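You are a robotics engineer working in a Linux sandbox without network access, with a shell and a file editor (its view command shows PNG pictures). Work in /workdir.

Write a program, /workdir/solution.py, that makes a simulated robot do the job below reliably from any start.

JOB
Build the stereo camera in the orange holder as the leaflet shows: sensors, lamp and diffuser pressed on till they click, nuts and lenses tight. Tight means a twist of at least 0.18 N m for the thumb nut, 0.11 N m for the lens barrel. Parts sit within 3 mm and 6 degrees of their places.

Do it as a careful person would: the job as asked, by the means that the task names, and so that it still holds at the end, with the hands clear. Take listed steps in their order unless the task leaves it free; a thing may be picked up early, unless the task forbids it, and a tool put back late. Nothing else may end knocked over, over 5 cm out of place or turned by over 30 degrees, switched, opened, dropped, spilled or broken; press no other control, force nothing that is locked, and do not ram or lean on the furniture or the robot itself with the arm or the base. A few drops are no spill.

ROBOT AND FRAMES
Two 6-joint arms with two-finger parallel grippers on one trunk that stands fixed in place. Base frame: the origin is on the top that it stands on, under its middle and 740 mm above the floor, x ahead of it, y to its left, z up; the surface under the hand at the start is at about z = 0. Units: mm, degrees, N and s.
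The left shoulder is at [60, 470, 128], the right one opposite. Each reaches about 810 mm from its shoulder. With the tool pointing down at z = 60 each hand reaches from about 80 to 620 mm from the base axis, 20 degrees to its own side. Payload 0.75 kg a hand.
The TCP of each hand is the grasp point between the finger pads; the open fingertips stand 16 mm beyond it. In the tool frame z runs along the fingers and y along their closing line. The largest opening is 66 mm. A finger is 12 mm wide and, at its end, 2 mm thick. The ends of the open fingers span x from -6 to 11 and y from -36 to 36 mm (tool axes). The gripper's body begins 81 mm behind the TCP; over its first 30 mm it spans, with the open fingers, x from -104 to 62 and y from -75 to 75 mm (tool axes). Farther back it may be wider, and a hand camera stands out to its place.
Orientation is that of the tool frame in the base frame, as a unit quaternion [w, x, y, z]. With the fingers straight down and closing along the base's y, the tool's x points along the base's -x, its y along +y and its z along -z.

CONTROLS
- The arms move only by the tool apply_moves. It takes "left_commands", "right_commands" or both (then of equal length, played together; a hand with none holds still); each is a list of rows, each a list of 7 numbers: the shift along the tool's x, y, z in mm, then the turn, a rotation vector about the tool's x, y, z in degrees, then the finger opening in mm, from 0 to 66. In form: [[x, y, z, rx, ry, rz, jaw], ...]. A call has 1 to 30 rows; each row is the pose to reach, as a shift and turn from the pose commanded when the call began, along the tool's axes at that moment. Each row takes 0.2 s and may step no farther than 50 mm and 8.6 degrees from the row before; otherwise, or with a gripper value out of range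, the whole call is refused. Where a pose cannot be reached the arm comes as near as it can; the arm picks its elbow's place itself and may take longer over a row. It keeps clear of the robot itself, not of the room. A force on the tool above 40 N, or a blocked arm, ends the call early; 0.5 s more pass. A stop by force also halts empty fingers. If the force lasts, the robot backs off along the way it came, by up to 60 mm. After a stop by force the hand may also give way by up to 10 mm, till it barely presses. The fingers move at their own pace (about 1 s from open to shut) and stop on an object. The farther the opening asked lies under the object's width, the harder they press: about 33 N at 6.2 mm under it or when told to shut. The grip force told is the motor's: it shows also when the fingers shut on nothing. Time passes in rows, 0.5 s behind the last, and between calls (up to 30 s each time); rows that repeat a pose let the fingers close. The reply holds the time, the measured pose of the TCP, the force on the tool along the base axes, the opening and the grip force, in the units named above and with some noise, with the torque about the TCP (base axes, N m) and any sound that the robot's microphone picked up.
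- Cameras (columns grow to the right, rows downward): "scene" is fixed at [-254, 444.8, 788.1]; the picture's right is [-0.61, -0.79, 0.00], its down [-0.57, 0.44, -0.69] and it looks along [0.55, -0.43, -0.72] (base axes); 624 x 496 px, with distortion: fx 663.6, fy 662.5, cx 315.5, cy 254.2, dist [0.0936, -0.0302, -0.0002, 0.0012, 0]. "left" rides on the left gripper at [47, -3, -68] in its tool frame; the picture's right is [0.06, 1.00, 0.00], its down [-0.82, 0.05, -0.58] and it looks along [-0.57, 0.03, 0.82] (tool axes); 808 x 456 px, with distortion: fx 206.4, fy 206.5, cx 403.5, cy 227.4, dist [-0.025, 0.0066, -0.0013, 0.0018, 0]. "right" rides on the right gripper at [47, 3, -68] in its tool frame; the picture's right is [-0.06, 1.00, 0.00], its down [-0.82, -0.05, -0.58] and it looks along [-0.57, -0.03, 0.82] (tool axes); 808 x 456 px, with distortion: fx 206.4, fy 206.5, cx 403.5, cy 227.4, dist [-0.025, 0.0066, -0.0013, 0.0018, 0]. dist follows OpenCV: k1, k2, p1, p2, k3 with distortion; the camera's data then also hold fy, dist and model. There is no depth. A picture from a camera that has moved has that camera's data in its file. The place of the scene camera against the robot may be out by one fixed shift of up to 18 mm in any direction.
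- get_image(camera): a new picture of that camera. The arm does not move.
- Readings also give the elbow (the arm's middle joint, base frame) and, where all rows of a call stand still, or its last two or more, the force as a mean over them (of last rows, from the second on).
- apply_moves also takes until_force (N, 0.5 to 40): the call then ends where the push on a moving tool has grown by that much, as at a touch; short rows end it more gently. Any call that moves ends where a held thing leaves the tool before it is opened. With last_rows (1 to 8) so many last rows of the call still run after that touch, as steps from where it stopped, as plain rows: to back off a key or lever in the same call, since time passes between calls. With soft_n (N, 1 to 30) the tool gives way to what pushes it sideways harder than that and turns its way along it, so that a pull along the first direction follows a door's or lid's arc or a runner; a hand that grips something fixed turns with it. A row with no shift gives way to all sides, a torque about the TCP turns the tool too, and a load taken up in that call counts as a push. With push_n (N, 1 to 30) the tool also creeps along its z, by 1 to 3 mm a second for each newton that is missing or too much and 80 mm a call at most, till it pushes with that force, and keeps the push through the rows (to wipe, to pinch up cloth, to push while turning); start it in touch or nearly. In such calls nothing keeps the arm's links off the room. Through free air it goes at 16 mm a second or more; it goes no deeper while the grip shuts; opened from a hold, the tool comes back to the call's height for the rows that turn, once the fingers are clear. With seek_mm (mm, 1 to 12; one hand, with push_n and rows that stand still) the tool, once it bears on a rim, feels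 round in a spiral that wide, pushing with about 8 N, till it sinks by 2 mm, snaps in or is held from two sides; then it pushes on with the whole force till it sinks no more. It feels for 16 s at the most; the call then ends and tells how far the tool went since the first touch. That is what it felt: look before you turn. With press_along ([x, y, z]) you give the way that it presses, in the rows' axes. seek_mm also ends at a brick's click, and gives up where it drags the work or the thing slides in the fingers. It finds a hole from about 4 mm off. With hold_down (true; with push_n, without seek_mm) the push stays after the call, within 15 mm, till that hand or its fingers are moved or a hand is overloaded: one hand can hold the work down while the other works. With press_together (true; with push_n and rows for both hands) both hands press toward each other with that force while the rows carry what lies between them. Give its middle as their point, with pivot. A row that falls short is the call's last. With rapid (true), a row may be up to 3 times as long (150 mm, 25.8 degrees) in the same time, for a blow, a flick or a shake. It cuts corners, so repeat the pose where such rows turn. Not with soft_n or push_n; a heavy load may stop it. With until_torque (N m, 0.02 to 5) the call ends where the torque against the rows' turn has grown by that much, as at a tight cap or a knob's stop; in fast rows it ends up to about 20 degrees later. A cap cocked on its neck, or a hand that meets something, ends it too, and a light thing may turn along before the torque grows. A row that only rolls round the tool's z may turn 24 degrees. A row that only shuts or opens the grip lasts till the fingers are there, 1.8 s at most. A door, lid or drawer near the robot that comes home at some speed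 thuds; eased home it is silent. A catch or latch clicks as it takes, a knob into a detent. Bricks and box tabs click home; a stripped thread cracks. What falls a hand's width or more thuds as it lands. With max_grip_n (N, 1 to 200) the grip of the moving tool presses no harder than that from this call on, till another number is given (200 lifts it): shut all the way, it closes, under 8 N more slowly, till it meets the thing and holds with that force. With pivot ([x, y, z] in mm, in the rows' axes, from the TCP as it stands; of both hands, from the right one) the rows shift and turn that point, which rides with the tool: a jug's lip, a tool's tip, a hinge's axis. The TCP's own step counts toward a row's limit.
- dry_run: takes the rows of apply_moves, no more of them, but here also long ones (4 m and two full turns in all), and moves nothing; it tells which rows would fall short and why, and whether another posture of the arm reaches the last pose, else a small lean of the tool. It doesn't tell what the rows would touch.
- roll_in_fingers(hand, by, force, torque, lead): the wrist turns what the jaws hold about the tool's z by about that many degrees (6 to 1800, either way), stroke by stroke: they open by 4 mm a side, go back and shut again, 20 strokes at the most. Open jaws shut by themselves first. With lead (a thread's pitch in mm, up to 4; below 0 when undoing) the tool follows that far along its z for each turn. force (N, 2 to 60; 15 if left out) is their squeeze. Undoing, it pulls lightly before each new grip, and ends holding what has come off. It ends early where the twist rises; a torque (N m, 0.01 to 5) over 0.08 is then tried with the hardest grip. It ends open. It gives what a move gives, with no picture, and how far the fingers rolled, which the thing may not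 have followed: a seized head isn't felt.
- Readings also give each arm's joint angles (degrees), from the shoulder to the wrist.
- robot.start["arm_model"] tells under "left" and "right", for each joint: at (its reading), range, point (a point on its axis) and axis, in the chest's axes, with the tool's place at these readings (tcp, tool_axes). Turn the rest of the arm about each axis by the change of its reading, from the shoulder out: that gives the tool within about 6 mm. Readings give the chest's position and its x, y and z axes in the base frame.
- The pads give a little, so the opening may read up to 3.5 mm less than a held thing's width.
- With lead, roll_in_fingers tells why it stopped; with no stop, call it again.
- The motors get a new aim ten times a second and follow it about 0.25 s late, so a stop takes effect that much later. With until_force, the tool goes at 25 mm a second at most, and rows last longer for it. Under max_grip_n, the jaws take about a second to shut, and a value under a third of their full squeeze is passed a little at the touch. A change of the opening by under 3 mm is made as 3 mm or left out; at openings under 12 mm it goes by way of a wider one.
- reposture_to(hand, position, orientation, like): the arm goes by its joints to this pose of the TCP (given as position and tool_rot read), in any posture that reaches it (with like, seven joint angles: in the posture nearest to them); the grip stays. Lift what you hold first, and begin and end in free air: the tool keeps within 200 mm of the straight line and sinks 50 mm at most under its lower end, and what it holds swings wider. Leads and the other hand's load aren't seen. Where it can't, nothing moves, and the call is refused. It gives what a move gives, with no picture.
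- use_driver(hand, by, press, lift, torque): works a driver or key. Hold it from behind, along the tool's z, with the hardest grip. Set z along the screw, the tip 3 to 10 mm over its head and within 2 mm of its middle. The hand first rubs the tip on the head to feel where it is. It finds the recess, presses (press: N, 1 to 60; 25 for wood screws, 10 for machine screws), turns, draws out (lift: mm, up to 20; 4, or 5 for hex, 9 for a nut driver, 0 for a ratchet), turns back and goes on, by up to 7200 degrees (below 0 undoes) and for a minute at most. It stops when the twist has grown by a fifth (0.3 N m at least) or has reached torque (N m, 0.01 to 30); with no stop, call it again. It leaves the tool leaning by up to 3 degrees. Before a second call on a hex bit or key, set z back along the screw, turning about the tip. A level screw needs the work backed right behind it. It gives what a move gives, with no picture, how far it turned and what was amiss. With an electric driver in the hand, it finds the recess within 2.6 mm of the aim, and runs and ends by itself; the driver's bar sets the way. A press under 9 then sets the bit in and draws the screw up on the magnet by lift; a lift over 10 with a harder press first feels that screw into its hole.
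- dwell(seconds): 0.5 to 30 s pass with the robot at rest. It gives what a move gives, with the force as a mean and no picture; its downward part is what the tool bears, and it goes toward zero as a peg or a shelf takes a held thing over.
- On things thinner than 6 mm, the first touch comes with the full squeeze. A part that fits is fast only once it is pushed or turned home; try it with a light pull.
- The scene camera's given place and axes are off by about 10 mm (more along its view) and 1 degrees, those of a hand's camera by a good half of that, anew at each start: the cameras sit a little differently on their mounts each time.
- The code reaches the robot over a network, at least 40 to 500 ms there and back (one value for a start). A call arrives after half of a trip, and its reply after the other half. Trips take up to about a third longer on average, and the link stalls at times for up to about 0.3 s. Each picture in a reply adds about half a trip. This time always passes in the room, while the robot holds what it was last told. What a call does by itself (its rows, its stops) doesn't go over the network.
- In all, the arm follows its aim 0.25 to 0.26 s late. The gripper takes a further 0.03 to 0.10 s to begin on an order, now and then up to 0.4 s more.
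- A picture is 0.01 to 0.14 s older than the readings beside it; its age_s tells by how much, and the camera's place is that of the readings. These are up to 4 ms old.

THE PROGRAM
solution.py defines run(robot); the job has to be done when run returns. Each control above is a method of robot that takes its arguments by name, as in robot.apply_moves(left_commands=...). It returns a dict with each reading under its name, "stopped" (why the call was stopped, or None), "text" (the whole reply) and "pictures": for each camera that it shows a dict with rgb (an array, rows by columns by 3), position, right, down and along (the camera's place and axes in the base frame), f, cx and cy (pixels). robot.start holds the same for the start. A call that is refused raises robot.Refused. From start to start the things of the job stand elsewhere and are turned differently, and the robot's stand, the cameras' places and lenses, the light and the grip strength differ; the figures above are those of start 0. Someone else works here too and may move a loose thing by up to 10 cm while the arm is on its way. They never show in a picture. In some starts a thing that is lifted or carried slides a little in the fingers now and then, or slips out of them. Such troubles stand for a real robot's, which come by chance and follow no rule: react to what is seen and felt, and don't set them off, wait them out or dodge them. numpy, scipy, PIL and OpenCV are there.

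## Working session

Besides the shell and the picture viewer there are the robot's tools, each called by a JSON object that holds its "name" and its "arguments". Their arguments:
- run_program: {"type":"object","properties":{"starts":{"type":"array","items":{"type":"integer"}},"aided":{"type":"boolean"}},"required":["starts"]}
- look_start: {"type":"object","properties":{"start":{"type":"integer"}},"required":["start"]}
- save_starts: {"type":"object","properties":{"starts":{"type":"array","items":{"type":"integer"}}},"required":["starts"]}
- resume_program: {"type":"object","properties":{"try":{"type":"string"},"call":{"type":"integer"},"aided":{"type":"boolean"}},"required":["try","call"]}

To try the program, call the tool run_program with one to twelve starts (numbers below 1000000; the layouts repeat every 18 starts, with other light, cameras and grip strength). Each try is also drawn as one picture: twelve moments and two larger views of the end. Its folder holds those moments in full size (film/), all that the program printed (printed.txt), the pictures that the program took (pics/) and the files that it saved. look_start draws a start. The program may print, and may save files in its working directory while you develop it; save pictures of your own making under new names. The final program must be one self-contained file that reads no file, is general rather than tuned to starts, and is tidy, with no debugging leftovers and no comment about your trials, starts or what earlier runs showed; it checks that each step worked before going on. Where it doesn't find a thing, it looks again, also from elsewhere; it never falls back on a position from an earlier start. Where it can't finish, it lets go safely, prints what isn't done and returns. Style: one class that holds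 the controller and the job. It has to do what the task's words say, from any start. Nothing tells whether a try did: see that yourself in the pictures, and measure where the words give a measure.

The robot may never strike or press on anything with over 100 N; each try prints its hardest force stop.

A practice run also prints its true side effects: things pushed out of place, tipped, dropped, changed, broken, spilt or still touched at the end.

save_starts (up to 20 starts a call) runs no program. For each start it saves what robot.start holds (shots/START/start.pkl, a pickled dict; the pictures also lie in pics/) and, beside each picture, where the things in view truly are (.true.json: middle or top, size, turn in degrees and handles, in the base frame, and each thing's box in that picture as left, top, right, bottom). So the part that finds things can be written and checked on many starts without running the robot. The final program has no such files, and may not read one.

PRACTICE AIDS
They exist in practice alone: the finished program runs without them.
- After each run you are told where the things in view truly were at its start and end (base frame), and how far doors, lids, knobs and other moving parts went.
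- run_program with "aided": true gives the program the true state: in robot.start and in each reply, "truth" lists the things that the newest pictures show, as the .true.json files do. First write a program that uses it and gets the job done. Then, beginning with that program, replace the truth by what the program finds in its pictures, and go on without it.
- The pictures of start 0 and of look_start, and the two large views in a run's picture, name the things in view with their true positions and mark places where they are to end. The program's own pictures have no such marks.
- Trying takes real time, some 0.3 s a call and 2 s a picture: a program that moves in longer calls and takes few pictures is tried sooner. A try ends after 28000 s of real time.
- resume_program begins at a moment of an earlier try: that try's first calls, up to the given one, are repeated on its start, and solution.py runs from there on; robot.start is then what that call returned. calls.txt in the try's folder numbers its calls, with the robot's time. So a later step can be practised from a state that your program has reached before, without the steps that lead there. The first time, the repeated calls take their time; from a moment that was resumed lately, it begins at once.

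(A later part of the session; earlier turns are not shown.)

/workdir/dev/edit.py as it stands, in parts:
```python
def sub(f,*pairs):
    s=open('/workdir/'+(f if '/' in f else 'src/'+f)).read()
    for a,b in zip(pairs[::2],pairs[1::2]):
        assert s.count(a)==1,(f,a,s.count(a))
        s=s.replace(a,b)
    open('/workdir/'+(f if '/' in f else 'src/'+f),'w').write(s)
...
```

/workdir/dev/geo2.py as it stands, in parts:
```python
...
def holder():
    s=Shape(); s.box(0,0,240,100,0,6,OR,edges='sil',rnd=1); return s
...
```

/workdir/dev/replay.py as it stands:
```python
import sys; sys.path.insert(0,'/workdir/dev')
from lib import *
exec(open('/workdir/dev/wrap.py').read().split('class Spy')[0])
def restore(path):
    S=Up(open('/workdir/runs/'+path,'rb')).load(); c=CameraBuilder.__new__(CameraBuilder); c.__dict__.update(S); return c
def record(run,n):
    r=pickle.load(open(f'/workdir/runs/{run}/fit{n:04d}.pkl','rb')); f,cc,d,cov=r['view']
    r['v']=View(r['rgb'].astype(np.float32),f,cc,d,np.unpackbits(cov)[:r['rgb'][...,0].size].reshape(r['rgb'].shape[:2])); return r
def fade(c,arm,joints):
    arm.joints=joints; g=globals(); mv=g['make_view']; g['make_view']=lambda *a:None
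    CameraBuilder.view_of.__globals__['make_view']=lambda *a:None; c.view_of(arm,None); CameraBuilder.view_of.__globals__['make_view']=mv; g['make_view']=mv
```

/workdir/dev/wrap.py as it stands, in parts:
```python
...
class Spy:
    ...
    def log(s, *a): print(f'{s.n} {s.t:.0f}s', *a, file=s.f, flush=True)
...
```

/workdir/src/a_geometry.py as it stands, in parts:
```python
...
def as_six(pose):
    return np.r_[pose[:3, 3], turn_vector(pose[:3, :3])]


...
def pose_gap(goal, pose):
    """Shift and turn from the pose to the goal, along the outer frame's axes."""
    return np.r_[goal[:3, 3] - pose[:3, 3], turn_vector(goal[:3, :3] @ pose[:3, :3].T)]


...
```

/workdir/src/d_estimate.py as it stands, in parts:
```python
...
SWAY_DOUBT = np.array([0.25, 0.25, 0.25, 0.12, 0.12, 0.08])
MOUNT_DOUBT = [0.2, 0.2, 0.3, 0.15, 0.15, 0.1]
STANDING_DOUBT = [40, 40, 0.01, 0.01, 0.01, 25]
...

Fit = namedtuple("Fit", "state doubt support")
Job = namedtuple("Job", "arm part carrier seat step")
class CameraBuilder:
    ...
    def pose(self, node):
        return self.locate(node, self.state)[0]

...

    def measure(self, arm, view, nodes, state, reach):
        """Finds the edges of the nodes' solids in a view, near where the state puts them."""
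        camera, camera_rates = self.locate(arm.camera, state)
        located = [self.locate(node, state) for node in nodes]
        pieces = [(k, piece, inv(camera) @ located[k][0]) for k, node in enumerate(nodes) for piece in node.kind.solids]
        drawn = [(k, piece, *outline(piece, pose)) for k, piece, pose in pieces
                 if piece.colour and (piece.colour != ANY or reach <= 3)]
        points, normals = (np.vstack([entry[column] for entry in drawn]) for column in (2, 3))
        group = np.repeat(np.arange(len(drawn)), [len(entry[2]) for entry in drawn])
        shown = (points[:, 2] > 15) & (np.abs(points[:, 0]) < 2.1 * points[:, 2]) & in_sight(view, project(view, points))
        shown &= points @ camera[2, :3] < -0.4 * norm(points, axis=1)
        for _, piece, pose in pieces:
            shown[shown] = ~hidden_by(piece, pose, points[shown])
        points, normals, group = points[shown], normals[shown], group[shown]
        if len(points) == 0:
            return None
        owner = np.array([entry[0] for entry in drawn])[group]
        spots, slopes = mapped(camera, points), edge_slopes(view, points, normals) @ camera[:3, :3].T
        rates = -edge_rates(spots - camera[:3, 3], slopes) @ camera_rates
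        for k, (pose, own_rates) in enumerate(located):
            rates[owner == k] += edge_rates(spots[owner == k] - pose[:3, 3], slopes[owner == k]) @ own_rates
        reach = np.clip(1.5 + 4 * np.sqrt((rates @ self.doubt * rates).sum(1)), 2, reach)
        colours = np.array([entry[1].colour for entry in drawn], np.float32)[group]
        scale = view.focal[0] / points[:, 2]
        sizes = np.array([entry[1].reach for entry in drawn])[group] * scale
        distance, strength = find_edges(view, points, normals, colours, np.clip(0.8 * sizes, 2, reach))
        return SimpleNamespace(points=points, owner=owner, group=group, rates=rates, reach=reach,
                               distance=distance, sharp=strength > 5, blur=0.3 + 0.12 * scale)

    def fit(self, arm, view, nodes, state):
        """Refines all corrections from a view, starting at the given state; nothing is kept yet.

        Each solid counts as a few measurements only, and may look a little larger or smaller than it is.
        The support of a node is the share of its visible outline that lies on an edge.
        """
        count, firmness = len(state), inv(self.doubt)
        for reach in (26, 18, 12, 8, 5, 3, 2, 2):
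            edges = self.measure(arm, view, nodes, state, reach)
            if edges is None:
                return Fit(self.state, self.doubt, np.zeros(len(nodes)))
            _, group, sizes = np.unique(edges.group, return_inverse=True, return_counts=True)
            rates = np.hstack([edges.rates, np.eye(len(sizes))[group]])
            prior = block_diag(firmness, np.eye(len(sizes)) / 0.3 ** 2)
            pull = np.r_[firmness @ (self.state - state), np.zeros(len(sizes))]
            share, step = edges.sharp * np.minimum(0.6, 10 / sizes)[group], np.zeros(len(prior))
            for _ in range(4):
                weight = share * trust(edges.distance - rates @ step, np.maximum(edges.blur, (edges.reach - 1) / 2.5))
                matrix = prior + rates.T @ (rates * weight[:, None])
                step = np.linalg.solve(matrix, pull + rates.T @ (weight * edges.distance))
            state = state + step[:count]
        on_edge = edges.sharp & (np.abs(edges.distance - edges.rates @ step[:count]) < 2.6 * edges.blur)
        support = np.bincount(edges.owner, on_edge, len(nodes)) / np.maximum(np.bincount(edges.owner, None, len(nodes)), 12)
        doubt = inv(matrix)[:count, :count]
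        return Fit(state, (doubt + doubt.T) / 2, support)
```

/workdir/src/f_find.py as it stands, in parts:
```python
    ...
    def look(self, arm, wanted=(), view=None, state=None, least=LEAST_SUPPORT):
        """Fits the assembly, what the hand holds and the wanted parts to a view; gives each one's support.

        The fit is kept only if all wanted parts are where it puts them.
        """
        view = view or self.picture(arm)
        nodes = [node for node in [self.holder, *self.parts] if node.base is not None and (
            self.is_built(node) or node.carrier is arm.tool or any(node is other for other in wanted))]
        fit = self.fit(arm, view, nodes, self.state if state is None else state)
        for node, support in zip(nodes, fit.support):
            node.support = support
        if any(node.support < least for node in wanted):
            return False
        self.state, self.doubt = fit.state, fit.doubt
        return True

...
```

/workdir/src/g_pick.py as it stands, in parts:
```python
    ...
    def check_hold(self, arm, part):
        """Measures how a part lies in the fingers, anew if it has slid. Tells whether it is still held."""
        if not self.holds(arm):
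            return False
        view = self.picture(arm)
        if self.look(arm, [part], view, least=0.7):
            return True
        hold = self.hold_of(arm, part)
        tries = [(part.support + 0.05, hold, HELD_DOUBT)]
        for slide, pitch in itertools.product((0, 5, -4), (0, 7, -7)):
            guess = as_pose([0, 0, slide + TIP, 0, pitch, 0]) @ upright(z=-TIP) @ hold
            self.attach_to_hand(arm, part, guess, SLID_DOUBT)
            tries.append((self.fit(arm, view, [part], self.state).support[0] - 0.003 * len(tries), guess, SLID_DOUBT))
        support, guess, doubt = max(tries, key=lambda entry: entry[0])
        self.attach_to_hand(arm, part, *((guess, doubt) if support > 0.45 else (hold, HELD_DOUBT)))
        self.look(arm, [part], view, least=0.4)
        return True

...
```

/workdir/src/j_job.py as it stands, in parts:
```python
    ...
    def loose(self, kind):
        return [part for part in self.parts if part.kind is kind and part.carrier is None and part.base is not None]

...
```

```bash
cd /workdir; cat src/i_*.py src/j_*.py; cat dev/wrap.py dev/full.py dev/exp22.py; cat dev/brief.sh; cat dev/t1.py
```

```text
    # ----------------------------------------------------------------------------- fixing a part

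    def lay(self, job):
        """Takes a part that is in its guides down to its seat. Tells whether it got there."""
        for _ in range(3):
            self.glide(job.arm, self.goal_for(job, -1), pace=3)
            self.bear_down(job.arm, 4)
            if not self.check_hold(job.arm, job.part):
                return False
            if self.height_over(job) < 2.5:
                return True
            self.wiggle_down(job.arm, self.goal_for(job, -2), True)
        return False

    def press(self, job, clicks):
        """Presses a part that is on its plug, ever harder, till it clicks. Tells whether it did."""
        for force in (5, 9, 12, 15, 18):
            if self.clicks > clicks or self.bear_down(job.arm, force) > 33:
                break
        self.check_hold(job.arm, job.part)
        return self.clicks > clicks

    def level(self, job):
        """Presses with the shut fingers on top of a part that went on askew, so that it sits flat."""
        arm, part = job.arm, job.part
        top = mapped(self.pose(job.carrier) @ job.seat, np.array([0, 0, part.kind.size[2] + 1]))
        touch = pointing_down(*top, yaw_of(self.pose(arm.tool))) @ upright(-arm.grip.inset, 0, -TIP)
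        self.set_jaw(arm, 0)
        self.glide(arm, raised(touch, 6), pace=5)
        if self.nudge(arm, raised(touch, 6), across=1.2, up=2.5, yaw=5):
            self.glide(arm, raised(touch, -1.5), pace=2)
            self.bear_down(arm, 9)
        self.glide(arm, raised(touch, 12), pace=4)
        self.let_go(arm)
        self.attach(part, job.carrier, job.seat, RELEASED_DOUBT)

    def roll(self, arm, angle, pace=22, **options):
        """Rolls the wrist clockwise by the angle. Tells whether it went all the way."""
        count = int(abs(angle) / pace) + 1
        return self.send(arm, [arm.aim @ upright(yaw=angle * k / count) for k in range(1, count + 1)], **options)

    def room_to_roll(self, arm):
        """How far the wrist is from the end of a clockwise stroke."""
        return STROKE + arm.joints[5] * arm.chain.axes[5, 2]

    def grip_anew(self, job, room, looking):
        """Opens, rolls back till there is the room to roll, and grips a part on its thread in line with it."""
        arm, part, grip = job.arm, job.part, job.arm.grip
        self.set_jaw(arm, grip.width + 10)
        if arm.adrift:
            self.regain_aim(arm)
        self.roll(arm, min(self.room_to_roll(arm) - room, 0))
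        if looking:
            self.stir()
            self.doubt[part.slot[2], part.slot[2]] += 0.6 ** 2
            self.look(arm)
        axis = self.pose(job.carrier) @ job.seat
        rise = np.clip(self.misfit(job)[2, 3], 0, job.step.entry)
        grasp = axis @ pointing_down(0, 0, rise + grip.tips + TIP, yaw_of(inv(axis) @ self.pose(arm.tool)))
        self.nudge(arm, grasp, across=1.3, up=2.0, yaw=5, tries=3)
        self.set_jaw(arm, 0)
        return abs(arm.width - grip.width) < 3.5

    def run_down(self, job):
        """One stroke. Gives the angle turned and whether the part still turned freely."""
        room = self.room_to_roll(job.arm)
        free = self.roll(job.arm, room, until_torque=0.1)
        angle = room - self.room_to_roll(job.arm)
        job.part.base = raised(job.part.base, -min(PITCH * angle / 360, max(self.misfit(job)[2, 3], 0)))
        return angle, free

    def tighten(self, job):
        """Twists a part slowly till it withstands more than is asked, and a little on. Tells whether it did."""
        tight = not self.roll(job.arm, 36, pace=2.5, until_torque=1.1 * job.step.twist)
        if tight:
            self.roll(job.arm, 10, pace=3)
        return tight

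    def screw(self, job):
        """Turns a part that sits on its thread down, stroke by stroke. Tells whether it ends tight.

        A part that binds while it is still high is turned back and started anew.
        """
        arm, step = job.arm, job.step
        self.attach(job.part, job.carrier, raised(job.seat, step.catch), THREAD_DOUBT)
        needed, turned, free = 360 * step.catch / PITCH, 0.0, True
        for stroke in range(int(needed / STROKE) + 8):
            if stroke or tilt_of(self.pose(arm.tool)) < 177.5:
                room, looking = 2 * STROKE if free else 60, stroke % 3 == 1 or not free
                if not (self.grip_anew(job, room, looking) or self.grip_anew(job, room, True)):
                    return False
            high = self.misfit(job)[2, 3] > 0.6 * step.catch
            if free:
                if stroke == 0 or high and turned > 0.6 * needed:
                    self.bear_down(arm, 3)
                angle, free = self.run_down(job)
                turned += angle
            elif high and turned < 0.7 * needed:
                self.roll(arm, -90)
                free = True
            elif self.tighten(job):
                return True
            else:
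                free = turned < 0.9 * needed
        return False

    # ------------------------------------------------------------------------------- the whole job

    def search(self, kind):
        """Looks over the table from more and more places till a part of the kind turns up."""
        missed = next((place for name, place in reversed(self.decoys) if name == kind.name), np.zeros(3))
        for arm in sorted(self.arms, key=lambda arm: norm(arm.chain.points[0] - missed)):
            stops = [self.side_pose(arm, *stop) for stop in OVERVIEW + SECOND_LOOKS]
            for stop in sorted(stops, key=lambda stop: norm(stop[:3, 3] - missed)):
                if self.loose(kind):
                    return
                self.make_room(arm)
                if self.travel(arm, stop):
                    self.take_stock(chart_of(self.picture(arm), self.pose(arm.camera)))
        if not self.loose(kind):
            self.decoys.clear()

    def loose(self, kind):
        return [part for part in self.parts if part.kind is kind and part.carrier is None and part.base is not None]

    def can_take(self, arm, part, grip):
        return self.choose_grasp(arm, part, grip, self.pose(part)) is not None

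    def fetch(self, arm, part, grips):
        """Measures a loose part and takes it by the first of the grips that will do. Tells whether it did."""
        self.make_room(arm)
        arm.jaw = 66
        grip = self.inspect(arm, part) and next((grip for grip in grips if self.can_take(arm, part, grip)), None)
        return bool(grip) and self.pick(arm, part, grip)

    def bring_near(self, part):
        """Moves a part to where both arms can take it straight from above."""
        grips = [GRIPS[part.kind.name]._replace(leans=LEANS), *SPARE_GRIPS.get(part.kind.name, [])]
        arms = sorted(self.arms, key=lambda arm: radius_of(arm.chain, self.pose(part)))
        arm = next((arm for grip in grips for arm in arms if self.can_take(arm, part, grip)), arms[0])
        if self.fetch(arm, part, grips):
            self.put_down(arm)

    def is_seated(self, job):
        """Whether the last look showed the part in its place."""
        misfit = self.misfit(job)
        return job.part.support > 0.35 and norm(misfit[:2, 3]) < 3 and self.height_over(job) < 3 and tilt_of(misfit) < 6

    def release(self, job):
        """Lets go of a part on its seat. Tells whether it is then seen to stay there."""
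        arm, part = job.arm, job.part
        self.attach(part, job.carrier, job.seat @ self.misfit(job), RELEASED_DOUBT)
        self.let_go(arm)
        if job.step.fixing == "click" and tilt_of(self.misfit(job)) > LEVEL:
            self.level(job)
        self.stir()
        self.look(arm)
        for height in (130, 170):
            goal = None if self.is_seated(job) else self.viewpoint(arm, self.pose(part), height, height - 110)
            if goal is not None and self.travel(arm, goal):
                self.attach(part, job.carrier, job.seat, RELEASED_DOUBT)
                self.look(arm)
        if not self.is_seated(job):
            self.attach(part, None, self.pose(part), STANDING_DOUBT)
            return False
        x, y, *_, yaw = as_six(self.misfit(job))
        self.attach(part, job.carrier, job.seat @ upright(*np.clip([x, y], -1, 1), 0, np.clip(yaw, -3, 3)), SEATED_DOUBT)
        return True

    def install(self, arm, part, step, carrier, spot):
        """Takes the held part to its place and fixes it there. Tells whether it did."""
        if not self.check_hold(arm, part):
            return False
        job, clicks = Job(arm, part, carrier, self.seat_for(arm, part, carrier, spot), step), self.clicks
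        if job.seat is None or not self.travel(arm, self.goal_for(job, step.entry + 25)):
            return False
        if not self.check_hold(arm, part) or not self.lower(job):
            return False
        if step.fixing != "screw":
            return (self.lay(job) if step.fixing == "lay" else self.press(job, clicks)) and self.release(job)
        tight, seated = self.screw(job), self.release(job)
        if seated and not tight:
            self.faults.append(f"a {part.kind.name} is in place but did not prove tight")
        return seated

    def attempt(self, step, carrier, spot):
        """Finds a part for a step, and installs it or hands it on to the better arm. Tells whether it is installed."""
        self.empty_hands()
        self.search(step.kind)
        target, grip = self.pose(carrier) @ spot, GRIPS[step.kind.name]
        options = [(max(radius_of(arm.chain, target), 500) - 45 * self.can_take(arm, part, grip), arm, part)
                   for arm, part in itertools.product(self.arms, self.loose(step.kind))
                   if self.choose_grasp(arm, part, grip, target) is not None]
        if not options:
            return False
        _, arm, part = min(options, key=lambda option: option[0] + 0.01 * radius_of(option[1].chain, target))
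        if self.can_take(arm, part, grip):
            return self.fetch(arm, part, [grip]) and self.install(arm, part, step, carrier, spot)
        self.bring_near(part)
        return False

    def carry_out(self, step, place):
        """Gets one part of a step into its place, trying anew after each mishap. Tells whether it did."""
        carrier = next(node for node in [self.holder, *self.parts] if node.kind is step.onto)
        return any(self.attempt(step, carrier, upright(place, 0, step.height)) for _ in range(ATTEMPTS))

    def empty_hands(self):
        for arm in self.arms:
            if self.held_by(arm) and self.holds(arm):
                self.glide(arm, self.above(arm, self.pose(arm.tool), CLEAR_HEIGHT), pace=6)
                self.put_down(arm)
            elif self.held_by(arm):
                self.leave_behind(arm)

    def stand_clear(self):
        self.empty_hands()
        for arm in self.arms:
            self.set_jaw(arm, max(arm.jaw, min(arm.width + 12, 66)))
            self.travel(arm, self.side_pose(arm, *PARKING))

    def build(self):
        """Does the leaflet's steps in their order, clears the hands away and says how it went."""
        left = [(step, place) for step in STEPS for place in step.places]
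        try:
            if self.survey():
                while left and self.carry_out(*left[0]):
                    left.pop(0)
        except (self.robot.Refused, np.linalg.LinAlgError) as error:
            self.faults.append(f"the work was broken off ({error})")
        self.stand_clear()
        self.faults += [f"a {step.kind.name} is not in place" for step, _ in left]
        print("Not done: " + "; ".join(self.faults) + "." if self.faults else "The camera is built.")


def run(robot):
    CameraBuilder(robot).build()


# ================= development wrapper =================
import pickle, time, os, glob, io, sys
np.set_printoptions(precision=2, suppress=True, linewidth=220)
KINDS = {k.name: k for k in list(globals().values()) if isinstance(k, Kind)}
class Pk(pickle.Pickler):
    def persistent_id(s, o):
        if isinstance(o, Kind): return ('kind', o.name)
        if isinstance(o, Chain): return ('chain', tuple(o))
        if isinstance(o, Chart): return ('none', 0)
        if isinstance(o, Grip): return ('grip', tuple(o))
        if isinstance(o, Step): return ('step', STEPS.index(o))
class Up(pickle.Unpickler):
    def persistent_load(s, p): return KINDS[p[1]] if p[0] == 'kind' else STEPS[p[1]] if p[0] == 'step' else Chain(*p[1]) if p[0] == 'chain' else Grip(*p[1]) if p[0] == 'grip' else None
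class Spy:
    def __init__(s, robot, n=0): s.r = robot; s.n = n; s.start = robot.start; s.Refused = robot.Refused; s.truth = robot.start.get('truth'); s.f = open('log.txt', 'w'); s.t = 0
    def __getattr__(s, name):
        def f(**k):
            r = getattr(s.r, name)(**k); s.n += 1; s.truth = r.get('truth') or s.truth; s.t = r.get('time_s', s.t)
            if name == 'get_image': s.pic = r['pictures'][k['camera']]
            else:
                known = ('position', 'tool_rot', 'wrist_force', 'ft_torque', 'width', 'finger_force', 'joint angles', 'elbow', 'mean force', 'axes', 'time_s', 'stopped', 'text', 'pictures', 'truth', 'z of', 'so far', 'z of', 'travel')
                ex = {a: b for a, b in r.items() if not a.endswith(known)}
                if [a for a in ex if 'allow' not in a] or r.get('stopped'): s.log('   *', name, (r.get('stopped') or '')[:110], {a: b for a, b in ex.items() if 'stopped' not in a and 'allow' not in a})
            return r
        return f
    def log(s, *a): print(f'{s.n} {s.t:.0f}s', *a, file=s.f, flush=True)
class Dev(CameraBuilder):
    def __init__(s, robot, mark=None):
        if mark:
            s.__dict__.update(Up(open('/workdir/runs/' + mark, 'rb')).load()); s.robot = Spy(robot, s.calls); s.note(robot.start)
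        else: CameraBuilder.__init__(s, Spy(robot))
        s.log = s.robot.log; s.records = []
    def mark(s, name):
        s.calls = s.robot.n
        Pk(open(f'{s.robot.n}.pkl', 'wb')).dump({k: v for k, v in s.__dict__.items() if k not in ('robot', 'log', 'records', 'job')}); s.log('MARK', name)
    def fit(s, arm, view, nodes, state):
        F = CameraBuilder.fit(s, arm, view, nodes, state); cam = s.locate(arm.camera, F.state)[0]
        if len(nodes) == 1 and nodes[0].carrier is arm.tool: return F
        s.log('  fit', arm.hand[0], 'd', pose_gap(s.locate(arm.tool, F.state)[0], s.pose(arm.tool)).round(1), *[f'{n.kind.name[:4]}:{q:.2f}' for n, q in zip(nodes, F.support) if q > 0 or n.carrier is arm.tool])
        e = s.measure(arm, view, nodes, F.state, 2)
        rec = dict(n=s.robot.n, hand=arm.hand, rgb=np.clip(view.rgb, 0, 255).astype(np.uint8), view=(view.focal, view.centre, view.distortion, np.packbits(view.covered)), joints=arm.joints, tool=s.locate(arm.tool, F.state)[0], cam=cam, sway=F.state[arm.tool.slot],
                   items=[(n.kind.name, inv(cam) @ s.locate(n, F.state)[0], q) for n, q in zip(nodes, F.support)], truth=s.robot.truth,
                   dots=None if e is None else (project(view, e.points), e.sharp & (np.abs(e.distance) < 1)))
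        pickle.dump(rec, open(f'fit{s.robot.n:04d}.pkl', 'wb'))
        return F
    def follow(s, arm, path):
        q0, c0, b = arm.joints.copy(), inverse(arm.chain, arm.aim, arm.joints), np.zeros(6)
        r = CameraBuilder.follow(s, arm, path)
        pickle.dump(dict(n=s.robot.n, hand=arm.hand, q0=q0, c0=c0, bias=b, path=np.array(path), q=arm.joints, c=inverse(arm.chain, arm.aim, arm.joints), ok=r, by=sys._getframe(1).f_code.co_name,
                         held=s.held_by(arm) and s.held_by(arm).kind.name, chain=tuple(arm.chain), F=s.reply[arm.hand+'_wrist_force']), open('moves.pkl', 'ab'))
        return r
    def trace(s, tag, job=None):
        job = job or s.job; s.log('  ', tag, as_six(s.misfit(job)).round(1), s.state_of(job.arm))
    def wiggle_down(s, *a): s.trace('hover'); CameraBuilder.wiggle_down(s, *a); s.trace('wiggled')
    def lower(s, job):
        s.job = job; s.mark('high ' + job.part.kind.name); r = CameraBuilder.lower(s, job); s.trace(f'lowered {r}'); s.truth(job.part.kind.name); return r
    def carry_out(s, step, place):
        s.task = [(t, p) for t in STEPS for p in t.places].index((step, place)); s.mark(f'task {s.task} {step.kind.name}'); return CameraBuilder.carry_out(s, step, place)
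    def release(s, job):
        s.trace('release'); r = CameraBuilder.release(s, job); s.truth(job.part.kind.name); return r
    def is_seated(s, job):
        r = CameraBuilder.is_seated(s, job); s.log('  seated', r, job.part.kind.name, round(job.part.support, 2), as_six(s.misfit(job)).round(1)); return r
    def run_down(s, job):
        s.log('  from tool', (inv(s.pose(job.carrier) @ job.seat) @ s.pose(job.arm.tool))[:3, 3].round(1), s.state_of(job.arm))
        r = CameraBuilder.run_down(s, job); s.log('  stroke', round(r[0]), r[1], s.twist_on(job.arm), 'h', s.misfit(job)[2, 3].round(1), 'tool', (inv(s.pose(job.carrier) @ job.seat) @ s.pose(job.arm.tool))[:3, 3].round(1), s.state_of(job.arm)); return r
    def twist_on(s, arm): return s.reply[arm.hand + '_ft_torque'][2]
    def tighten(s, job):
        s.truth(job.part.kind.name); a = s.room_to_roll(job.arm); h = s.misfit(job)[2, 3].round(1); t = (inv(s.pose(job.carrier) @ job.seat) @ s.pose(job.arm.tool))[:3, 3].round(1)
        r = CameraBuilder.tighten(s, job); s.log('  tighten', r, 'by', round(a - s.room_to_roll(job.arm)), s.twist_on(job.arm), 'h', h, 'tool', t, s.state_of(job.arm)); return r
    def truth(s, name): s.robot.truth and s.log('   truth', *[f"{t['centre'][:2]}z{t['foot_top_z'][0]} {t['yaw']} t{t['tilt']}".replace('.0', '') for t in s.robot.truth if name in t['name']])
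    def check_hold(s, arm, part):
        h = s.hold_of(arm, part); b = part.base; s.quiet = 0; r = CameraBuilder.check_hold(s, arm, part)
        if part.base is not b or not r: s.log('  SLID', r, pose_gap(s.hold_of(arm, part), h).round(1), 'w', arm.width)
        return r
    def state_of(s, arm):
        r = s.reply; h = arm.hand
        return f"F{np.array(r[h+'_wrist_force']).round()} w{arm.width} g{r[h+'_finger_force']}"
def traced(name):
    def f(s, *a, **k):
        r = getattr(CameraBuilder, name)(s, *a, **k); arm = a[0] if a and hasattr(a[0], 'hand') else None; ex = []
        for x in a[1:] if arm else a:
            if isinstance(x, np.ndarray) and x.shape == (4, 4) and arm: ex += [x[:3, 3].round(), 'gap', pose_gap(x, s.pose(arm.tool)).round(1)]
            elif isinstance(x, (Job, Step)): pass
            elif isinstance(x, Grip): ex += [f'grip{x.width}/{len(x.leans)}']
            elif hasattr(x, 'kind'): ex += [x.kind.name, None if x.base is None else as_six(inv(s.pose(x.carrier)) @ s.pose(x) if x.carrier is None or s.is_built(x) else inv(s.pose(x)) @ s.pose(x.carrier) @ np.diag([-1, 1, -1, 1])).round(1)]
            elif isinstance(x, Kind): ex += [x.name]
            elif isinstance(x, (int, float)): ex += [round(x, 1)]
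        s.log(name, arm.hand[0] if arm else '', *ex, '->', r if isinstance(r, (bool, np.bool_, type(None), float, str, int)) else '.', s.state_of(arm) if arm and name not in ('travel', 'inspect') else ''); return r
    setattr(Dev, name, f)
for name in 'travel inspect pick survey install bring_near put_down leave_behind lay press level screw bear_down'.split():
    if hasattr(CameraBuilder, name): traced(name)
def run(robot):
    import traceback
    c = Dev(robot)
    try: c.build(); c.log('END')
    except Exception: c.log('CRASH', traceback.format_exc()[-1500:]); print('DEV CRASH')
def run(robot):
    import traceback
    MARKS = {k: v for k, v in (l.split() for l in open('/workdir/dev/marks.txt'))}
    c = Dev(robot, MARKS[os.getcwd().split('start')[-1]])
    for a in c.arms: a.grip = getattr(a, 'grip', None)
    try:
        for step, place in [(t, p) for t in STEPS for p in t.places][c.task:c.task + int(MARKS.get('n', 99))]:
            if not c.carry_out(step, place): break
        c.stand_clear(); c.log('END', c.faults)
    except Exception: c.log('CRASH', traceback.format_exc()[-1500:]); print('DEV CRASH')
#!/bin/bash
# brief.sh run : key events of each start
for d in /workdir/runs/$1*; do echo "== $(basename $d) $(tail -1 $d/printed.txt | cut -c1-100) $(tail -1 $d/log.txt | cut -c1-30)"; grep -E -A${A:-0} --no-group-separator -e "${2:--> False|SLID|\*|CRASH|tighten False|bring_near|lowered False|seated False}" $d/log.txt | grep -v "'snap'\|torque grew\|twist against" | cut -c1-${W:-150} | head -${N:-30}; done
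from replay import *
ims=[]
for slack in (0,1.5,3):
    c=restore('033_start54/25.pkl'); arm=c.arms[0]
    for n in (27,32):
        r=record('033_start54',n); fade(c,arm,r['joints']); s=arm.tool.slot; before=c.pose(arm.tool)
        c.doubt[s,s]+=(slack*np.array([1,1,1,.25,.25,.25]))**2
        t=time.time(); c.look(arm,view=r['v']); h=c.parts[0]
        print(slack,n,round(time.time()-t,2),pose_gap(c.pose(arm.tool),before),c.holder.support,h.support,as_six(inv(c.pose(c.holder))@c.pose(h)))
        if slack!=1.5: ims.append(overlay(c,arm,r['v'],[c.holder,h],c.state,1)[:400,230:580])
mont(ims,4,'/workdir/v/a.png')
```

View /workdir/start0/pics/000_scene.png

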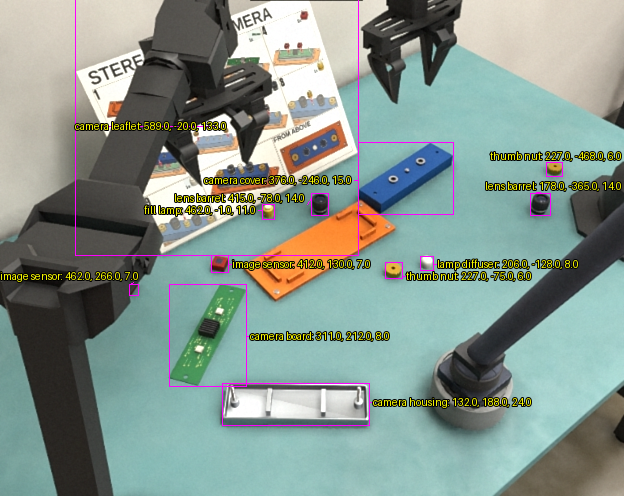

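```bash
cd /workdir; cat dev/replay.py dev/lib.py dev/edit.py dev/show.py dev/final_truth.py dev/full.py dev/exp21.py; ls runs | tail -30; du -sh runs; df -h /workdir | tail -1
```

```text
import sys; sys.path.insert(0,'/workdir/dev')
from lib import *
exec(open('/workdir/dev/wrap.py').read().split('class Spy')[0])
def restore(path):
    S=Up(open('/workdir/runs/'+path,'rb')).load(); c=CameraBuilder.__new__(CameraBuilder); c.__dict__.update(S); return c
def record(run,n):
    r=pickle.load(open(f'/workdir/runs/{run}/fit{n:04d}.pkl','rb')); f,cc,d,cov=r['view']
    r['v']=View(r['rgb'].astype(np.float32),f,cc,d,np.unpackbits(cov)[:r['rgb'][...,0].size].reshape(r['rgb'].shape[:2])); return r
def fade(c,arm,joints):
    arm.joints=joints; g=globals(); mv=g['make_view']; g['make_view']=lambda *a:None
    CameraBuilder.view_of.__globals__['make_view']=lambda *a:None; c.view_of(arm,None); CameraBuilder.view_of.__globals__['make_view']=mv; g['make_view']=mv
import sys,glob,pickle,time,json
sys.path.insert(0,'/workdir/dev')
from util import mont,load
exec(compile(''.join(open(f).read() for f in sorted(glob.glob('/workdir/src/[a-z]_*.py'))),'src','exec'))
np.set_printoptions(precision=2,suppress=True,linewidth=200)
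NAMES={'camera housing':HOUSING,'camera board':BOARD,'camera cover':COVER,'image sensor':SENSOR,'thumb nut':NUT,'lens barrel':LENS,'fill lamp':LAMP,'lamp diffuser':DIFFUSER,'camera leaflet':LEAFLET}
def rd(r,h):
    w,x,y,z=r[h+'_tool_rot']; return frame(Rotation.from_quat([x,y,z,w]).as_matrix(),r[h+'_position'])
def overlay(c,arm,view,nodes,state,z=2):
    e=c.measure(arm,view,nodes,state,2); im=cv2.resize(np.clip(view.rgb,0,255).astype(np.uint8),None,fx=z,fy=z,interpolation=cv2.INTER_CUBIC)
    if e is not None:
        for u,g in zip(project(view,e.points),e.sharp&(np.abs(e.distance)<1)): cv2.circle(im,tuple(np.round(u*z+(z-1)/2).astype(int)),1,(0,255,0) if g else (255,0,255),-1)
    return im
def sub(f,*pairs):
    s=open('/workdir/'+(f if '/' in f else 'src/'+f)).read()
    for a,b in zip(pairs[::2],pairs[1::2]):
        assert s.count(a)==1,(f,a,s.count(a))
        s=s.replace(a,b)
    open('/workdir/'+(f if '/' in f else 'src/'+f),'w').write(s)
def cut(f,a,b,new):
    s=open('/workdir/'+(f if '/' in f else 'src/'+f)).read(); i=s.index(a); j=s.index(b,i+1) if b else len(s)
    open('/workdir/'+(f if '/' in f else 'src/'+f),'w').write(s[:i]+new+s[j:])
import sys,pickle,glob,cv2,numpy as np
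from util import mont
# show.py run x0,y0,w,h zoom cols n1 n2 ...
d=glob.glob(f'/workdir/runs/{sys.argv[1]}*')[0]; x,y,w,h=map(int,sys.argv[2].split(',')); z=float(sys.argv[3]); ims=[]; L=[]
for n in sys.argv[5:]:
    dd=d
    if ':' in n: dd=glob.glob(f'/workdir/runs/{n.split(":")[0]}*')[0]; n=n.split(':')[1]
    r=pickle.load(open(f'{dd}/fit{int(n.rstrip("r")):04d}.pkl','rb')); im=cv2.resize(r['rgb'][y:y+h,x:x+w],None,fx=z,fy=z,interpolation=cv2.INTER_CUBIC)
    if r['dots'] and not n.endswith('r'):
        for u,g in zip(*r['dots']): cv2.circle(im,tuple(np.round((u-[x,y])*z+(z-1)/2).astype(int)),1,(0,255,0) if g else (255,0,255),-1)
    ims.append(im); L.append(n)
mont(ims,int(sys.argv[4]),'/workdir/v/a.png',labels=L)
import glob,pickle,sys
for d in sorted(glob.glob(f'/workdir/runs/{sys.argv[1]}*')):
    fs=sorted(glob.glob(d+'/fit*.pkl')); T={}
    for f in fs[-2:]:
        for t in pickle.load(open(f,'rb'))['truth'] or []: T[t['name'],round(t['centre'][0]/25),round(t['centre'][1]/25)]=t
    print(d.split('/')[-1],*[f"{t['name'].split()[1][:4]}:{t['foot_top_z'][0]}/t{t['tilt']}".replace('.0','') for k,t in sorted(T.items()) if 'leaf' not in t['name']])
def run(robot):
    import traceback
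    c = Dev(robot)
    try: c.build(); c.log('END')
    except Exception: c.log('CRASH', traceback.format_exc()[-1500:]); print('DEV CRASH')
def run(robot):
    import traceback
    c = Dev(robot)
    try:
        c.survey()
        for part in c.parts:
            if part.base is None: c.search(part.kind)
        for part in c.parts:
            if part.base is None: c.log('UNSEEN', part.kind.name); continue
            r = min(radius_of(a.chain, c.pose(part)) for a in c.arms)
            plain = [c.can_take(a, part, GRIPS[part.kind.name]) for a in c.arms]
            c.log('PART', part.kind.name, round(r), plain)
            if not any(plain): c.bring_near(part); c.empty_hands()
            elif r < 230:
                a = c.arms[plain.index(True)]
                if c.fetch(a, part, [GRIPS[part.kind.name]]): c.put_down(a)
        c.stand_clear()
    except Exception: c.log('CRASH', traceback.format_exc()[-1500:]); print('DEV CRASH')
025_start44
025_start45
026_start1
026_start40
026_start41
026_start43
027_start54
027_start57
027_start60
027_start62
027_start64
027_start65
027_start66
027_start70
028_start65
029_start0
030_start0
031_start0
032_start14
032_start54
032_start65
032_start70
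033_start13
033_start14
033_start15
033_start17
033_start54
033_start65
033_start70
033_start9
5.3G	runs
/dev/vda        252G  6.8G   75G   9% /
```

```bash
cd /workdir; grep -B3 -A6 "left the tool" runs/*/log.txt | cut -c1-210 | sed 's/runs\///; s/\/log.txt//' | head -90
```

```text
017_start0-249 526s    truth [([341.0, 61.0, 51.0], [45.0, 57.0], -7.0, 1), ([227.0, -468.0, 6.0], [0.0, 12.0], -120.0, 0)]
017_start0-250 529s 40 (0.44, np.float64(-1.52))
017_start0-251 529s    truth [([342.0, 61.0, 52.0], [45.0, 58.0], -12.0, 2), ([227.0, -468.0, 6.0], [0.0, 12.0], -120.0, 0)]
017_start0:252 532s    * apply_moves {} stopped in row 4 (left hand): the held thing left the tool; the commanded pose is now the measured one {'stopped in row 4 (left hand)': 'the held thing left 
017_start0-252 532s 40 (0.03, np.float64(0.04))
017_start0-253 532s    truth [([340.0, 61.0, 51.0], [45.0, 57.0], -15.0, 0), ([227.0, -468.0, 6.0], [0.0, 12.0], -120.0, 0)]
017_start0-255 534s    truth [([341.0, 61.0, 51.0], [45.0, 57.0], -15.0, 0), ([227.0, -468.0, 6.0], [0.0, 12.0], -120.0, 0)]
--
018_start0-297 625s    truth [([178.0, -365.0, 14.0], [0.0, 28.0], 51.0, 0), ([338.0, 14.0, 63.0], [49.0, 78.0], -134.0, 2)]
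018_start0-301 633s T (0.38, 2.01)
018_start0-302 635s T (-0.05, 0.32)
018_start0:303 636s    * apply_moves {} stopped in row 1 (right hand): the held thing left the tool; the commanded pose is now the measured one {'stopped in row 1 (right hand)': 'the held thing lef
018_start0-303 636s T (-0.01, -0.18)
018_start0-303 636s    rolled [  8.8 -13.9   5.9  -2.1  -1.5 -61.4] F[2. 7. 2.] w0.0 g25.1
018_start0-304 636s   fit r d [-0.1  0.4 -0.2 -0.  -0.1  0. ] hold:0.98 hous:0.78 cove:0.51 nut:0.71 lens:0.00
018_start0-304 636s    truth [([178.0, -365.0, 14.0], [0.0, 28.0], 51.0, 0), ([340.0, 15.0, 59.0], [45.0, 73.0], -134.0, 0)]
018_start0-308 645s T (0.01, 0.83)
018_start0-309 646s T (0.02, 0.28)
--
027_start57-154 368s travel l [559. 272.  44.] gap [ 1.5 -1.9  0.4  0.1 -0.   0.1] -> True 
027_start57-155 368s   fit l d [ 0.1 -0.   0.   0.   0.   0. ] sens:1.00
027_start57-160 380s pick l sensor [-0.1 -0.  19.9  0.  -0.   0. ] -> True F[ 8. -3.  1.] w21.2 g23.9
027_start57:161 385s    * apply_moves stopped in row 18 (left hand): the held thing left the tool; the commanded pose is now the measured one {}
027_start57-161 385s travel l [180.   0.  55.] gap [-155.3 -149.9  -57.4   -0.3   -0.1  -52.9] -> False 
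027_start57-161 385s   SLID False [0. 0. 0. 0. 0. 0.] w 0.0
027_start57-163 389s leave_behind l -> None F[ 4. -3.  1.] w36.0 g0.0
027_start57-163 389s put_down l -> None F[ 4. -3.  1.] w36.0 g0.0
027_start57-163 389s bring_near  sensor [335.3 150.    0.    0.    0.  -37.1] -> None 
027_start57-165 392s travel l [323. 159. 115.] gap [-0.4 -0.5 -0.8  0.1  0.1  0.1] -> True 
--
027_start66-304 626s inspect r lens [ 461.9  -74.2   -0.     0.     0.  -169.7] -> True 
027_start66-305 628s travel r [462. -74.  69.] gap [-0.3  0.9 -1.2  0.  -0.1  0.1] -> True 
027_start66-306 628s   fit r d [ 0.  -0.4  0.  -0.1  0.  -0. ] hold:0.90 cove:0.98 nut:0.65 lens:0.78
027_start66:312 640s    * apply_moves stopped in row 7 (right hand): the held thing left the tool; the commanded pose is now the measured one {}
027_start66-312 640s pick r lens [  0.9  -0.2  28.1  -0.2   0.  165. ] -> True F[-5. -4. -1.] w0.0 g15.1
027_start66-312 640s   SLID False [0. 0. 0. 0. 0. 0.] w 0.0
027_start66-312 640s install r lens [  0.9  -0.2  28.1  -0.2   0.  165. ] cover [  -1.    -0.3   13.9    0.    -0.  -180. ] [36.  0. 23.] gap [-425.4   75.   -36.6    7.6  179.7   -0.5] -> False F[
027_start66-314 644s leave_behind r -> None F[ 3.  3. -1.] w40.9 g0.1
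027_start66-316 647s travel r [447. -74. 115.] gap [-0.1  0.4  0.2 -0.   0.   0.2] -> True 
027_start66-317 647s   fit r d [-0.2 -0.  -0.1 -0.   0.   0. ] hold:0.95 cove:0.92 nut:0.77 nut:0.77 lens:0.82
--
033_start54-198 412s inspect r cover [ 374.6 -244.7   -0.    -0.     0.    94.5] -> True 
033_start54-199 418s travel r [ 374. -242.   57.] gap [ 0.   0.9 -0.8  0.2  0.1  0.2] -> True 
033_start54-200 418s   fit r d [-0.1 -0.1  0.4 -0.  -0.1  0. ] hold:1.00 hous:0.59 boar:0.96 sens:0.58 cove:0.92
033_start54:203 426s    * apply_moves stopped in row 6 (right hand): the held thing left the tool; the commanded pose is now the measured one {}
033_start54-203 426s pick r cover [ 3.1  0.  22.9 -0.   0.  -0. ] grip54/1 -> True F[-1. -1. -0.] w0.0 g25.2
033_start54-203 426s   SLID False [0. 0. 0. 0. 0. 0.] w 0.0
033_start54-203 426s install r cover [ 3.1  0.  22.9 -0.   0.  -0. ] housing [ 0.  -0.8  7.8  0.  -0.  -0.2] [ 0.  0. 14.] gap [-375.5  241.1  -40.8  132.2 -121.7    0.3] -> False F[-1. -1. -0.] w0
033_start54-205 430s leave_behind r -> None F[-2. -1. -2.] w65.5 g0.1
033_start54-207 433s travel r [ 377. -259.  170.] gap [ 0.4  1.3  0.9  0.1  0.  -0.2] -> True 
033_start54-208 433s   fit r d [ 0.1 -0.1  0.2 -0.   0.1  0. ] hold:0.83 hous:0.93 boar:0.93 sens:0.88 sens:0.98 cove:0.97
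--
033_start65-275 633s travel r [ 237. -273.   43.] gap [-0.2  1.7  0.7  0.2 -0.2  0.2] -> True 
033_start65-276 633s   fit r d [-0.2 -0.3 -0.2  0.  -0.   0. ] nut:0.98
033_start65-281 644s pick r nut [  0.3  -0.1  19.5   0.    0.1 -30. ] grip24.5/9 -> True F[ 1.  1. -2.] w25.0 g25.0
033_start65:282 647s    * apply_moves stopped in row 5 (right hand): the held thing left the tool; the commanded pose is now the measured one {}
033_start65-282 647s travel r [195. -45.  55.] gap [-46.  201.7 -64.2   0.3   0.1  33.2] -> False 
033_start65-282 647s   SLID False [0. 0. 0. 0. 0. 0.] w 0.0
033_start65-284 651s leave_behind r -> None F[ 2.  2. -0.] w37.0 g0.0
033_start65-284 651s put_down r -> None F[ 2.  2. -0.] w37.0 g0.0
033_start65-284 651s bring_near  nut [ 240.9 -246.7    0.     0.     0.    41.8] -> None 
033_start65-286 655s travel r [ 226. -250.  115.] gap [ 0.8 -0.2 -0.1 -0.1 -0.1  0.1] -> True 
```

```bash
cd /workdir; ls runs/033_start65 | grep -v "^fit" | tr '\n' ' '; tail -40 runs/033_start65/log.txt | cut -c1-170; cat dev/marks.txt
```

```text
103.pkl 120.pkl 130.pkl 148.pkl 181.pkl 192.pkl 205.pkl 270.pkl 30.pkl 58.pkl 70.pkl 80.pkl 92.pkl calls.txt film film.png log.txt moves.pkl pics printed.txt solution.py 557 1363s travel r [ 470. -440.  210.] gap [ 0.9  1.1 -0.8  0.2  0.  -0.1] -> True 
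559 1367s travel r [ 230. -400.  190.] gap [ 0.3 -0.5 -0.2  0.1  0.  -0.1] -> True 
560 1371s travel l [300.  90. 210.] gap [ 1.4  0.7 -0.8  0.   0.  -0.1] -> True 
562 1375s travel l [170. 120. 210.] gap [-0.1 -0.6  0.4 -0.  -0.  -0.1] -> True 
564 1379s travel l [400. 220. 220.] gap [-0.1  0.8 -0.7 -0.  -0.1  0.2] -> True 
566 1384s travel l [250. 230. 250.] gap [-0.4 -0.4  0.2  0.1  0.   0.2] -> True 
568 1389s travel l [ 50. 240. 250.] gap [-0.1 -0.4  0.  -0.1  0.   0. ] -> True 
570 1394s travel l [ 20. 290. 210.] gap [-0.4 -0.3 -0.1  0.1 -0.2 -0.2] -> True 
572 1402s travel l [330. 330. 210.] gap [-0.9 -0.5 -0.3 -0.  -0.   0. ] -> True 
574 1407s travel l [440. 300. 230.] gap [ 0.9  0.  -0.7  0.   0.   0. ] -> True 
576 1411s travel l [270. 450. 210.] gap [-1.2  0.   0.5 -0.1 -0.1  0.1] -> True 
578 1415s travel l [470. 440. 210.] gap [-0.2  0.4  0.2 -0.1 -0.  -0.1] -> True 
581 1423s travel l [170. 120. 210.] gap [-0.7 -0.6 -5.3  0.9  0.1 -0.2] -> True 
583 1429s travel l [ 50. 240. 250.] gap [-0.2 -0.1  0.  -0.1 -0.   0.2] -> True 
585 1434s travel l [ 20. 290. 210.] gap [-0.7 -0.  -0.6 -0.  -0.1  0.2] -> True 
587 1439s travel l [300.  90. 210.] gap [ 1.  -0.3  0.7 -0.  -0.2  0. ] -> True 
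589 1442s travel l [250. 230. 250.] gap [-0.8 -0.9  0.2 -0.2 -0.1 -0.1] -> True 
591 1448s travel l [400. 220. 220.] gap [ 0.4  0.4  0.7  0.1 -0.  -0. ] -> True 
593 1454s travel l [330. 330. 210.] gap [-0.5  0.9  0.6 -0.1  0.   0.2] -> True 
595 1461s travel l [270. 450. 210.] gap [-0.8 -0.5  0.5 -0.1 -0.1  0. ] -> True 
597 1465s travel l [440. 300. 230.] gap [ 0.5  1.5  0.1 -0.1 -0.1 -0.2] -> True 
599 1471s travel l [470. 440. 210.] gap [ 0.1  0.5 -1.4 -0.2  0.3  0.1] -> True 
601 1476s travel l [230. 400. 190.] gap [-0.3  0.1 -0.1 -0.  -0.3  0.1] -> True 
602 1479s travel r [ 170. -120.  210.] gap [-0.4 -0.1  0.4  0.  -0.   0. ] -> True 
604 1485s travel r [  50. -240.  250.] gap [ 0.6 -0.4  0.8 -0.1  0.  -0.3] -> True 
606 1490s travel r [  20. -290.  210.] gap [-0.1 -0.2 -0.2  0.1 -0.1  0.1] -> True 
608 1495s travel r [300. -90. 210.] gap [ 0.   0.6  0.8  0.3 -0.3  0.2] -> True 
610 1499s travel r [ 250. -230.  250.] gap [-0.2 -0.8 -0.2 -0.1  0.2 -0.1] -> True 
612 1504s travel r [ 400. -220.  220.] gap [ 0.8  0.6 -0.1 -0.  -0.  -0. ] -> True 
614 1511s travel r [ 330. -330.  210.] gap [ 0.5  0.4 -1.   0.1  0.2  0.1] -> True 
616 1517s travel r [ 270. -450.  210.] gap [ 0.  -0.2 -0.  -0.1  0.   0.2] -> True 
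618 1524s travel r [ 236. -307.  115.] gap [ 0.7 -0.2  0.2  0.2 -0.1  0.1] -> True 
619 1524s   fit r d [-0.1 -0.  -0.1 -0.1 -0.  -0.1] hold:0.93 nut:0.35
620 1527s travel r [ 171. -307.  155.] gap [ 0.2  0.2  0.2 -0.1 -0.  -0.1] -> True 
621 1527s   fit r d [-0.1 -0.1 -0.2 -0.   0.   0.1] hold:0.96 hous:0.45 cove:0.61 nut:0.37
621 1527s inspect r nut None -> False 
621 1527s bring_near  nut None -> None 
623 1530s travel l [230. 400. 190.] gap [ 0.   0.  -0.4 -0.1  0.1 -0.1] -> True 
625 1535s travel r [ 230. -400.  190.] gap [-0.1 -0.7 -0.6  0.1  0.2 -0.1] -> True 
625 1535s END
60 027_start60/429.pkl
64 027_start64/413.pkl
66 027_start66/432.pkl
```

```bash
cd /workdir; cp -r src /tmp/src_ctx6; cat > /tmp/e1.py <<'EOF'
import sys; sys.path.insert(0,'/workdir/dev')
from edit import *
# ---- loosened refit
sub('d_estimate.py',
 'MOUNT_DOUBT = [', 'LOOSE_SWAY = np.array([2.5, 2.5, 2.5, 0.6, 0.6, 0.6])\nMOUNT_DOUBT = [',
 'Fit = namedtuple("Fit", "state doubt support")', 'Fit = namedtuple("Fit", "state doubt support overall")',
 'def measure(self, arm, view, nodes, state, reach):', 'def measure(self, arm, view, nodes, state, doubt, reach):',
 '(rates @ self.doubt * rates)', '(rates @ doubt * rates)',
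 'def fit(self, arm, view, nodes, state):', 'def fit(self, arm, view, nodes, state, doubt):',
 'count, firmness = len(state), inv(self.doubt)', 'count, firmness = len(state), inv(doubt)',
 'edges = self.measure(arm, view, nodes, state, reach)', 'edges = self.measure(arm, view, nodes, state, doubt, reach)',
 'return Fit(self.state, self.doubt, np.zeros(len(nodes)))', 'return Fit(self.state, doubt, np.zeros(len(nodes)), 0.0)',
 'return Fit(state, (doubt + doubt.T) / 2, support)', 'return Fit(state, (doubt + doubt.T) / 2, support, on_edge.sum() / max(len(on_edge), 150))')
sub('f_find.py',
 '''        The fit is kept only if all wanted parts are where it puts them.
''','''        A poor fit is tried again with more sway of the hand allowed. The fit is kept only if all wanted
        parts are where it puts them.
''',
 '''        fit = self.fit(arm, view, nodes, self.state if state is None else state)
''','''        state, loose = self.state if state is None else state, self.doubt.copy()
        loose[arm.tool.slot, arm.tool.slot] += LOOSE_SWAY ** 2
        fit = self.fit(arm, view, nodes, state, self.doubt)
        if fit.overall < 0.75:
            second = self.fit(arm, view, nodes, state, loose)
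            fit = second if second.overall > max(fit.overall + 0.12, 0.65) else fit
''')
sub('g_pick.py','self.fit(arm, view, [part], self.state)','self.fit(arm, view, [part], self.state, self.doubt)')
sub('dev/wrap.py','def fit(s, arm, view, nodes, state):','def fit(s, arm, view, nodes, state, doubt):','CameraBuilder.fit(s, arm, view, nodes, state)','CameraBuilder.fit(s, arm, view, nodes, state, doubt)','s.measure(arm, view, nodes, F.state, 2)','s.measure(arm, view, nodes, F.state, doubt, 2)',
 "s.log('  fit', arm.hand[0], 'd',", "s.log('  fit' if doubt is s.doubt else '  LOOSEfit', arm.hand[0], f'{F.overall:.2f}', 'd',")
sub('dev/lib.py','c.measure(arm,view,nodes,state,2)','c.measure(arm,view,nodes,state,c.doubt,2)')
EOF
python3 /tmp/e1.py; cd dev; cat > t1.py <<'EOF'
from replay import *
c=restore('033_start54/25.pkl'); arm=c.arms[0]
F=c.fit
def fit(*a):
    f=F(*a); print('   ',round(f.overall,2),f.support); return f
c.fit=fit
for n in (27,32):
    r=record('033_start54',n); fade(c,arm,r['joints']); before=c.pose(arm.tool)
    t=time.time(); c.look(arm,view=r['v']); h=c.parts[0]
    print(n,round(time.time()-t,2),pose_gap(c.pose(arm.tool),before),c.holder.support,h.support,as_six(inv(c.pose(c.holder))@c.pose(h)))
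EOF
python3 t1.py
```

```text
    0.75 [0.56 0.83]
    0.87 [0.97 0.82]
27 0.17 [ 2.2  -2.04 -0.1  -0.02  0.17  0.09] 0.9722222222222222 0.8187919463087249 [-2.13 -2.18 17.83  0.16 -0.43  0.02]
    0.77 [0.99 0.62]
32 0.09 [ 0.23  0.01 -0.13 -0.02  0.14 -0.03] 0.9904761904761905 0.6158940397350994 [-4.82 -0.06 11.8   0.24  0.47 -0.24]
```

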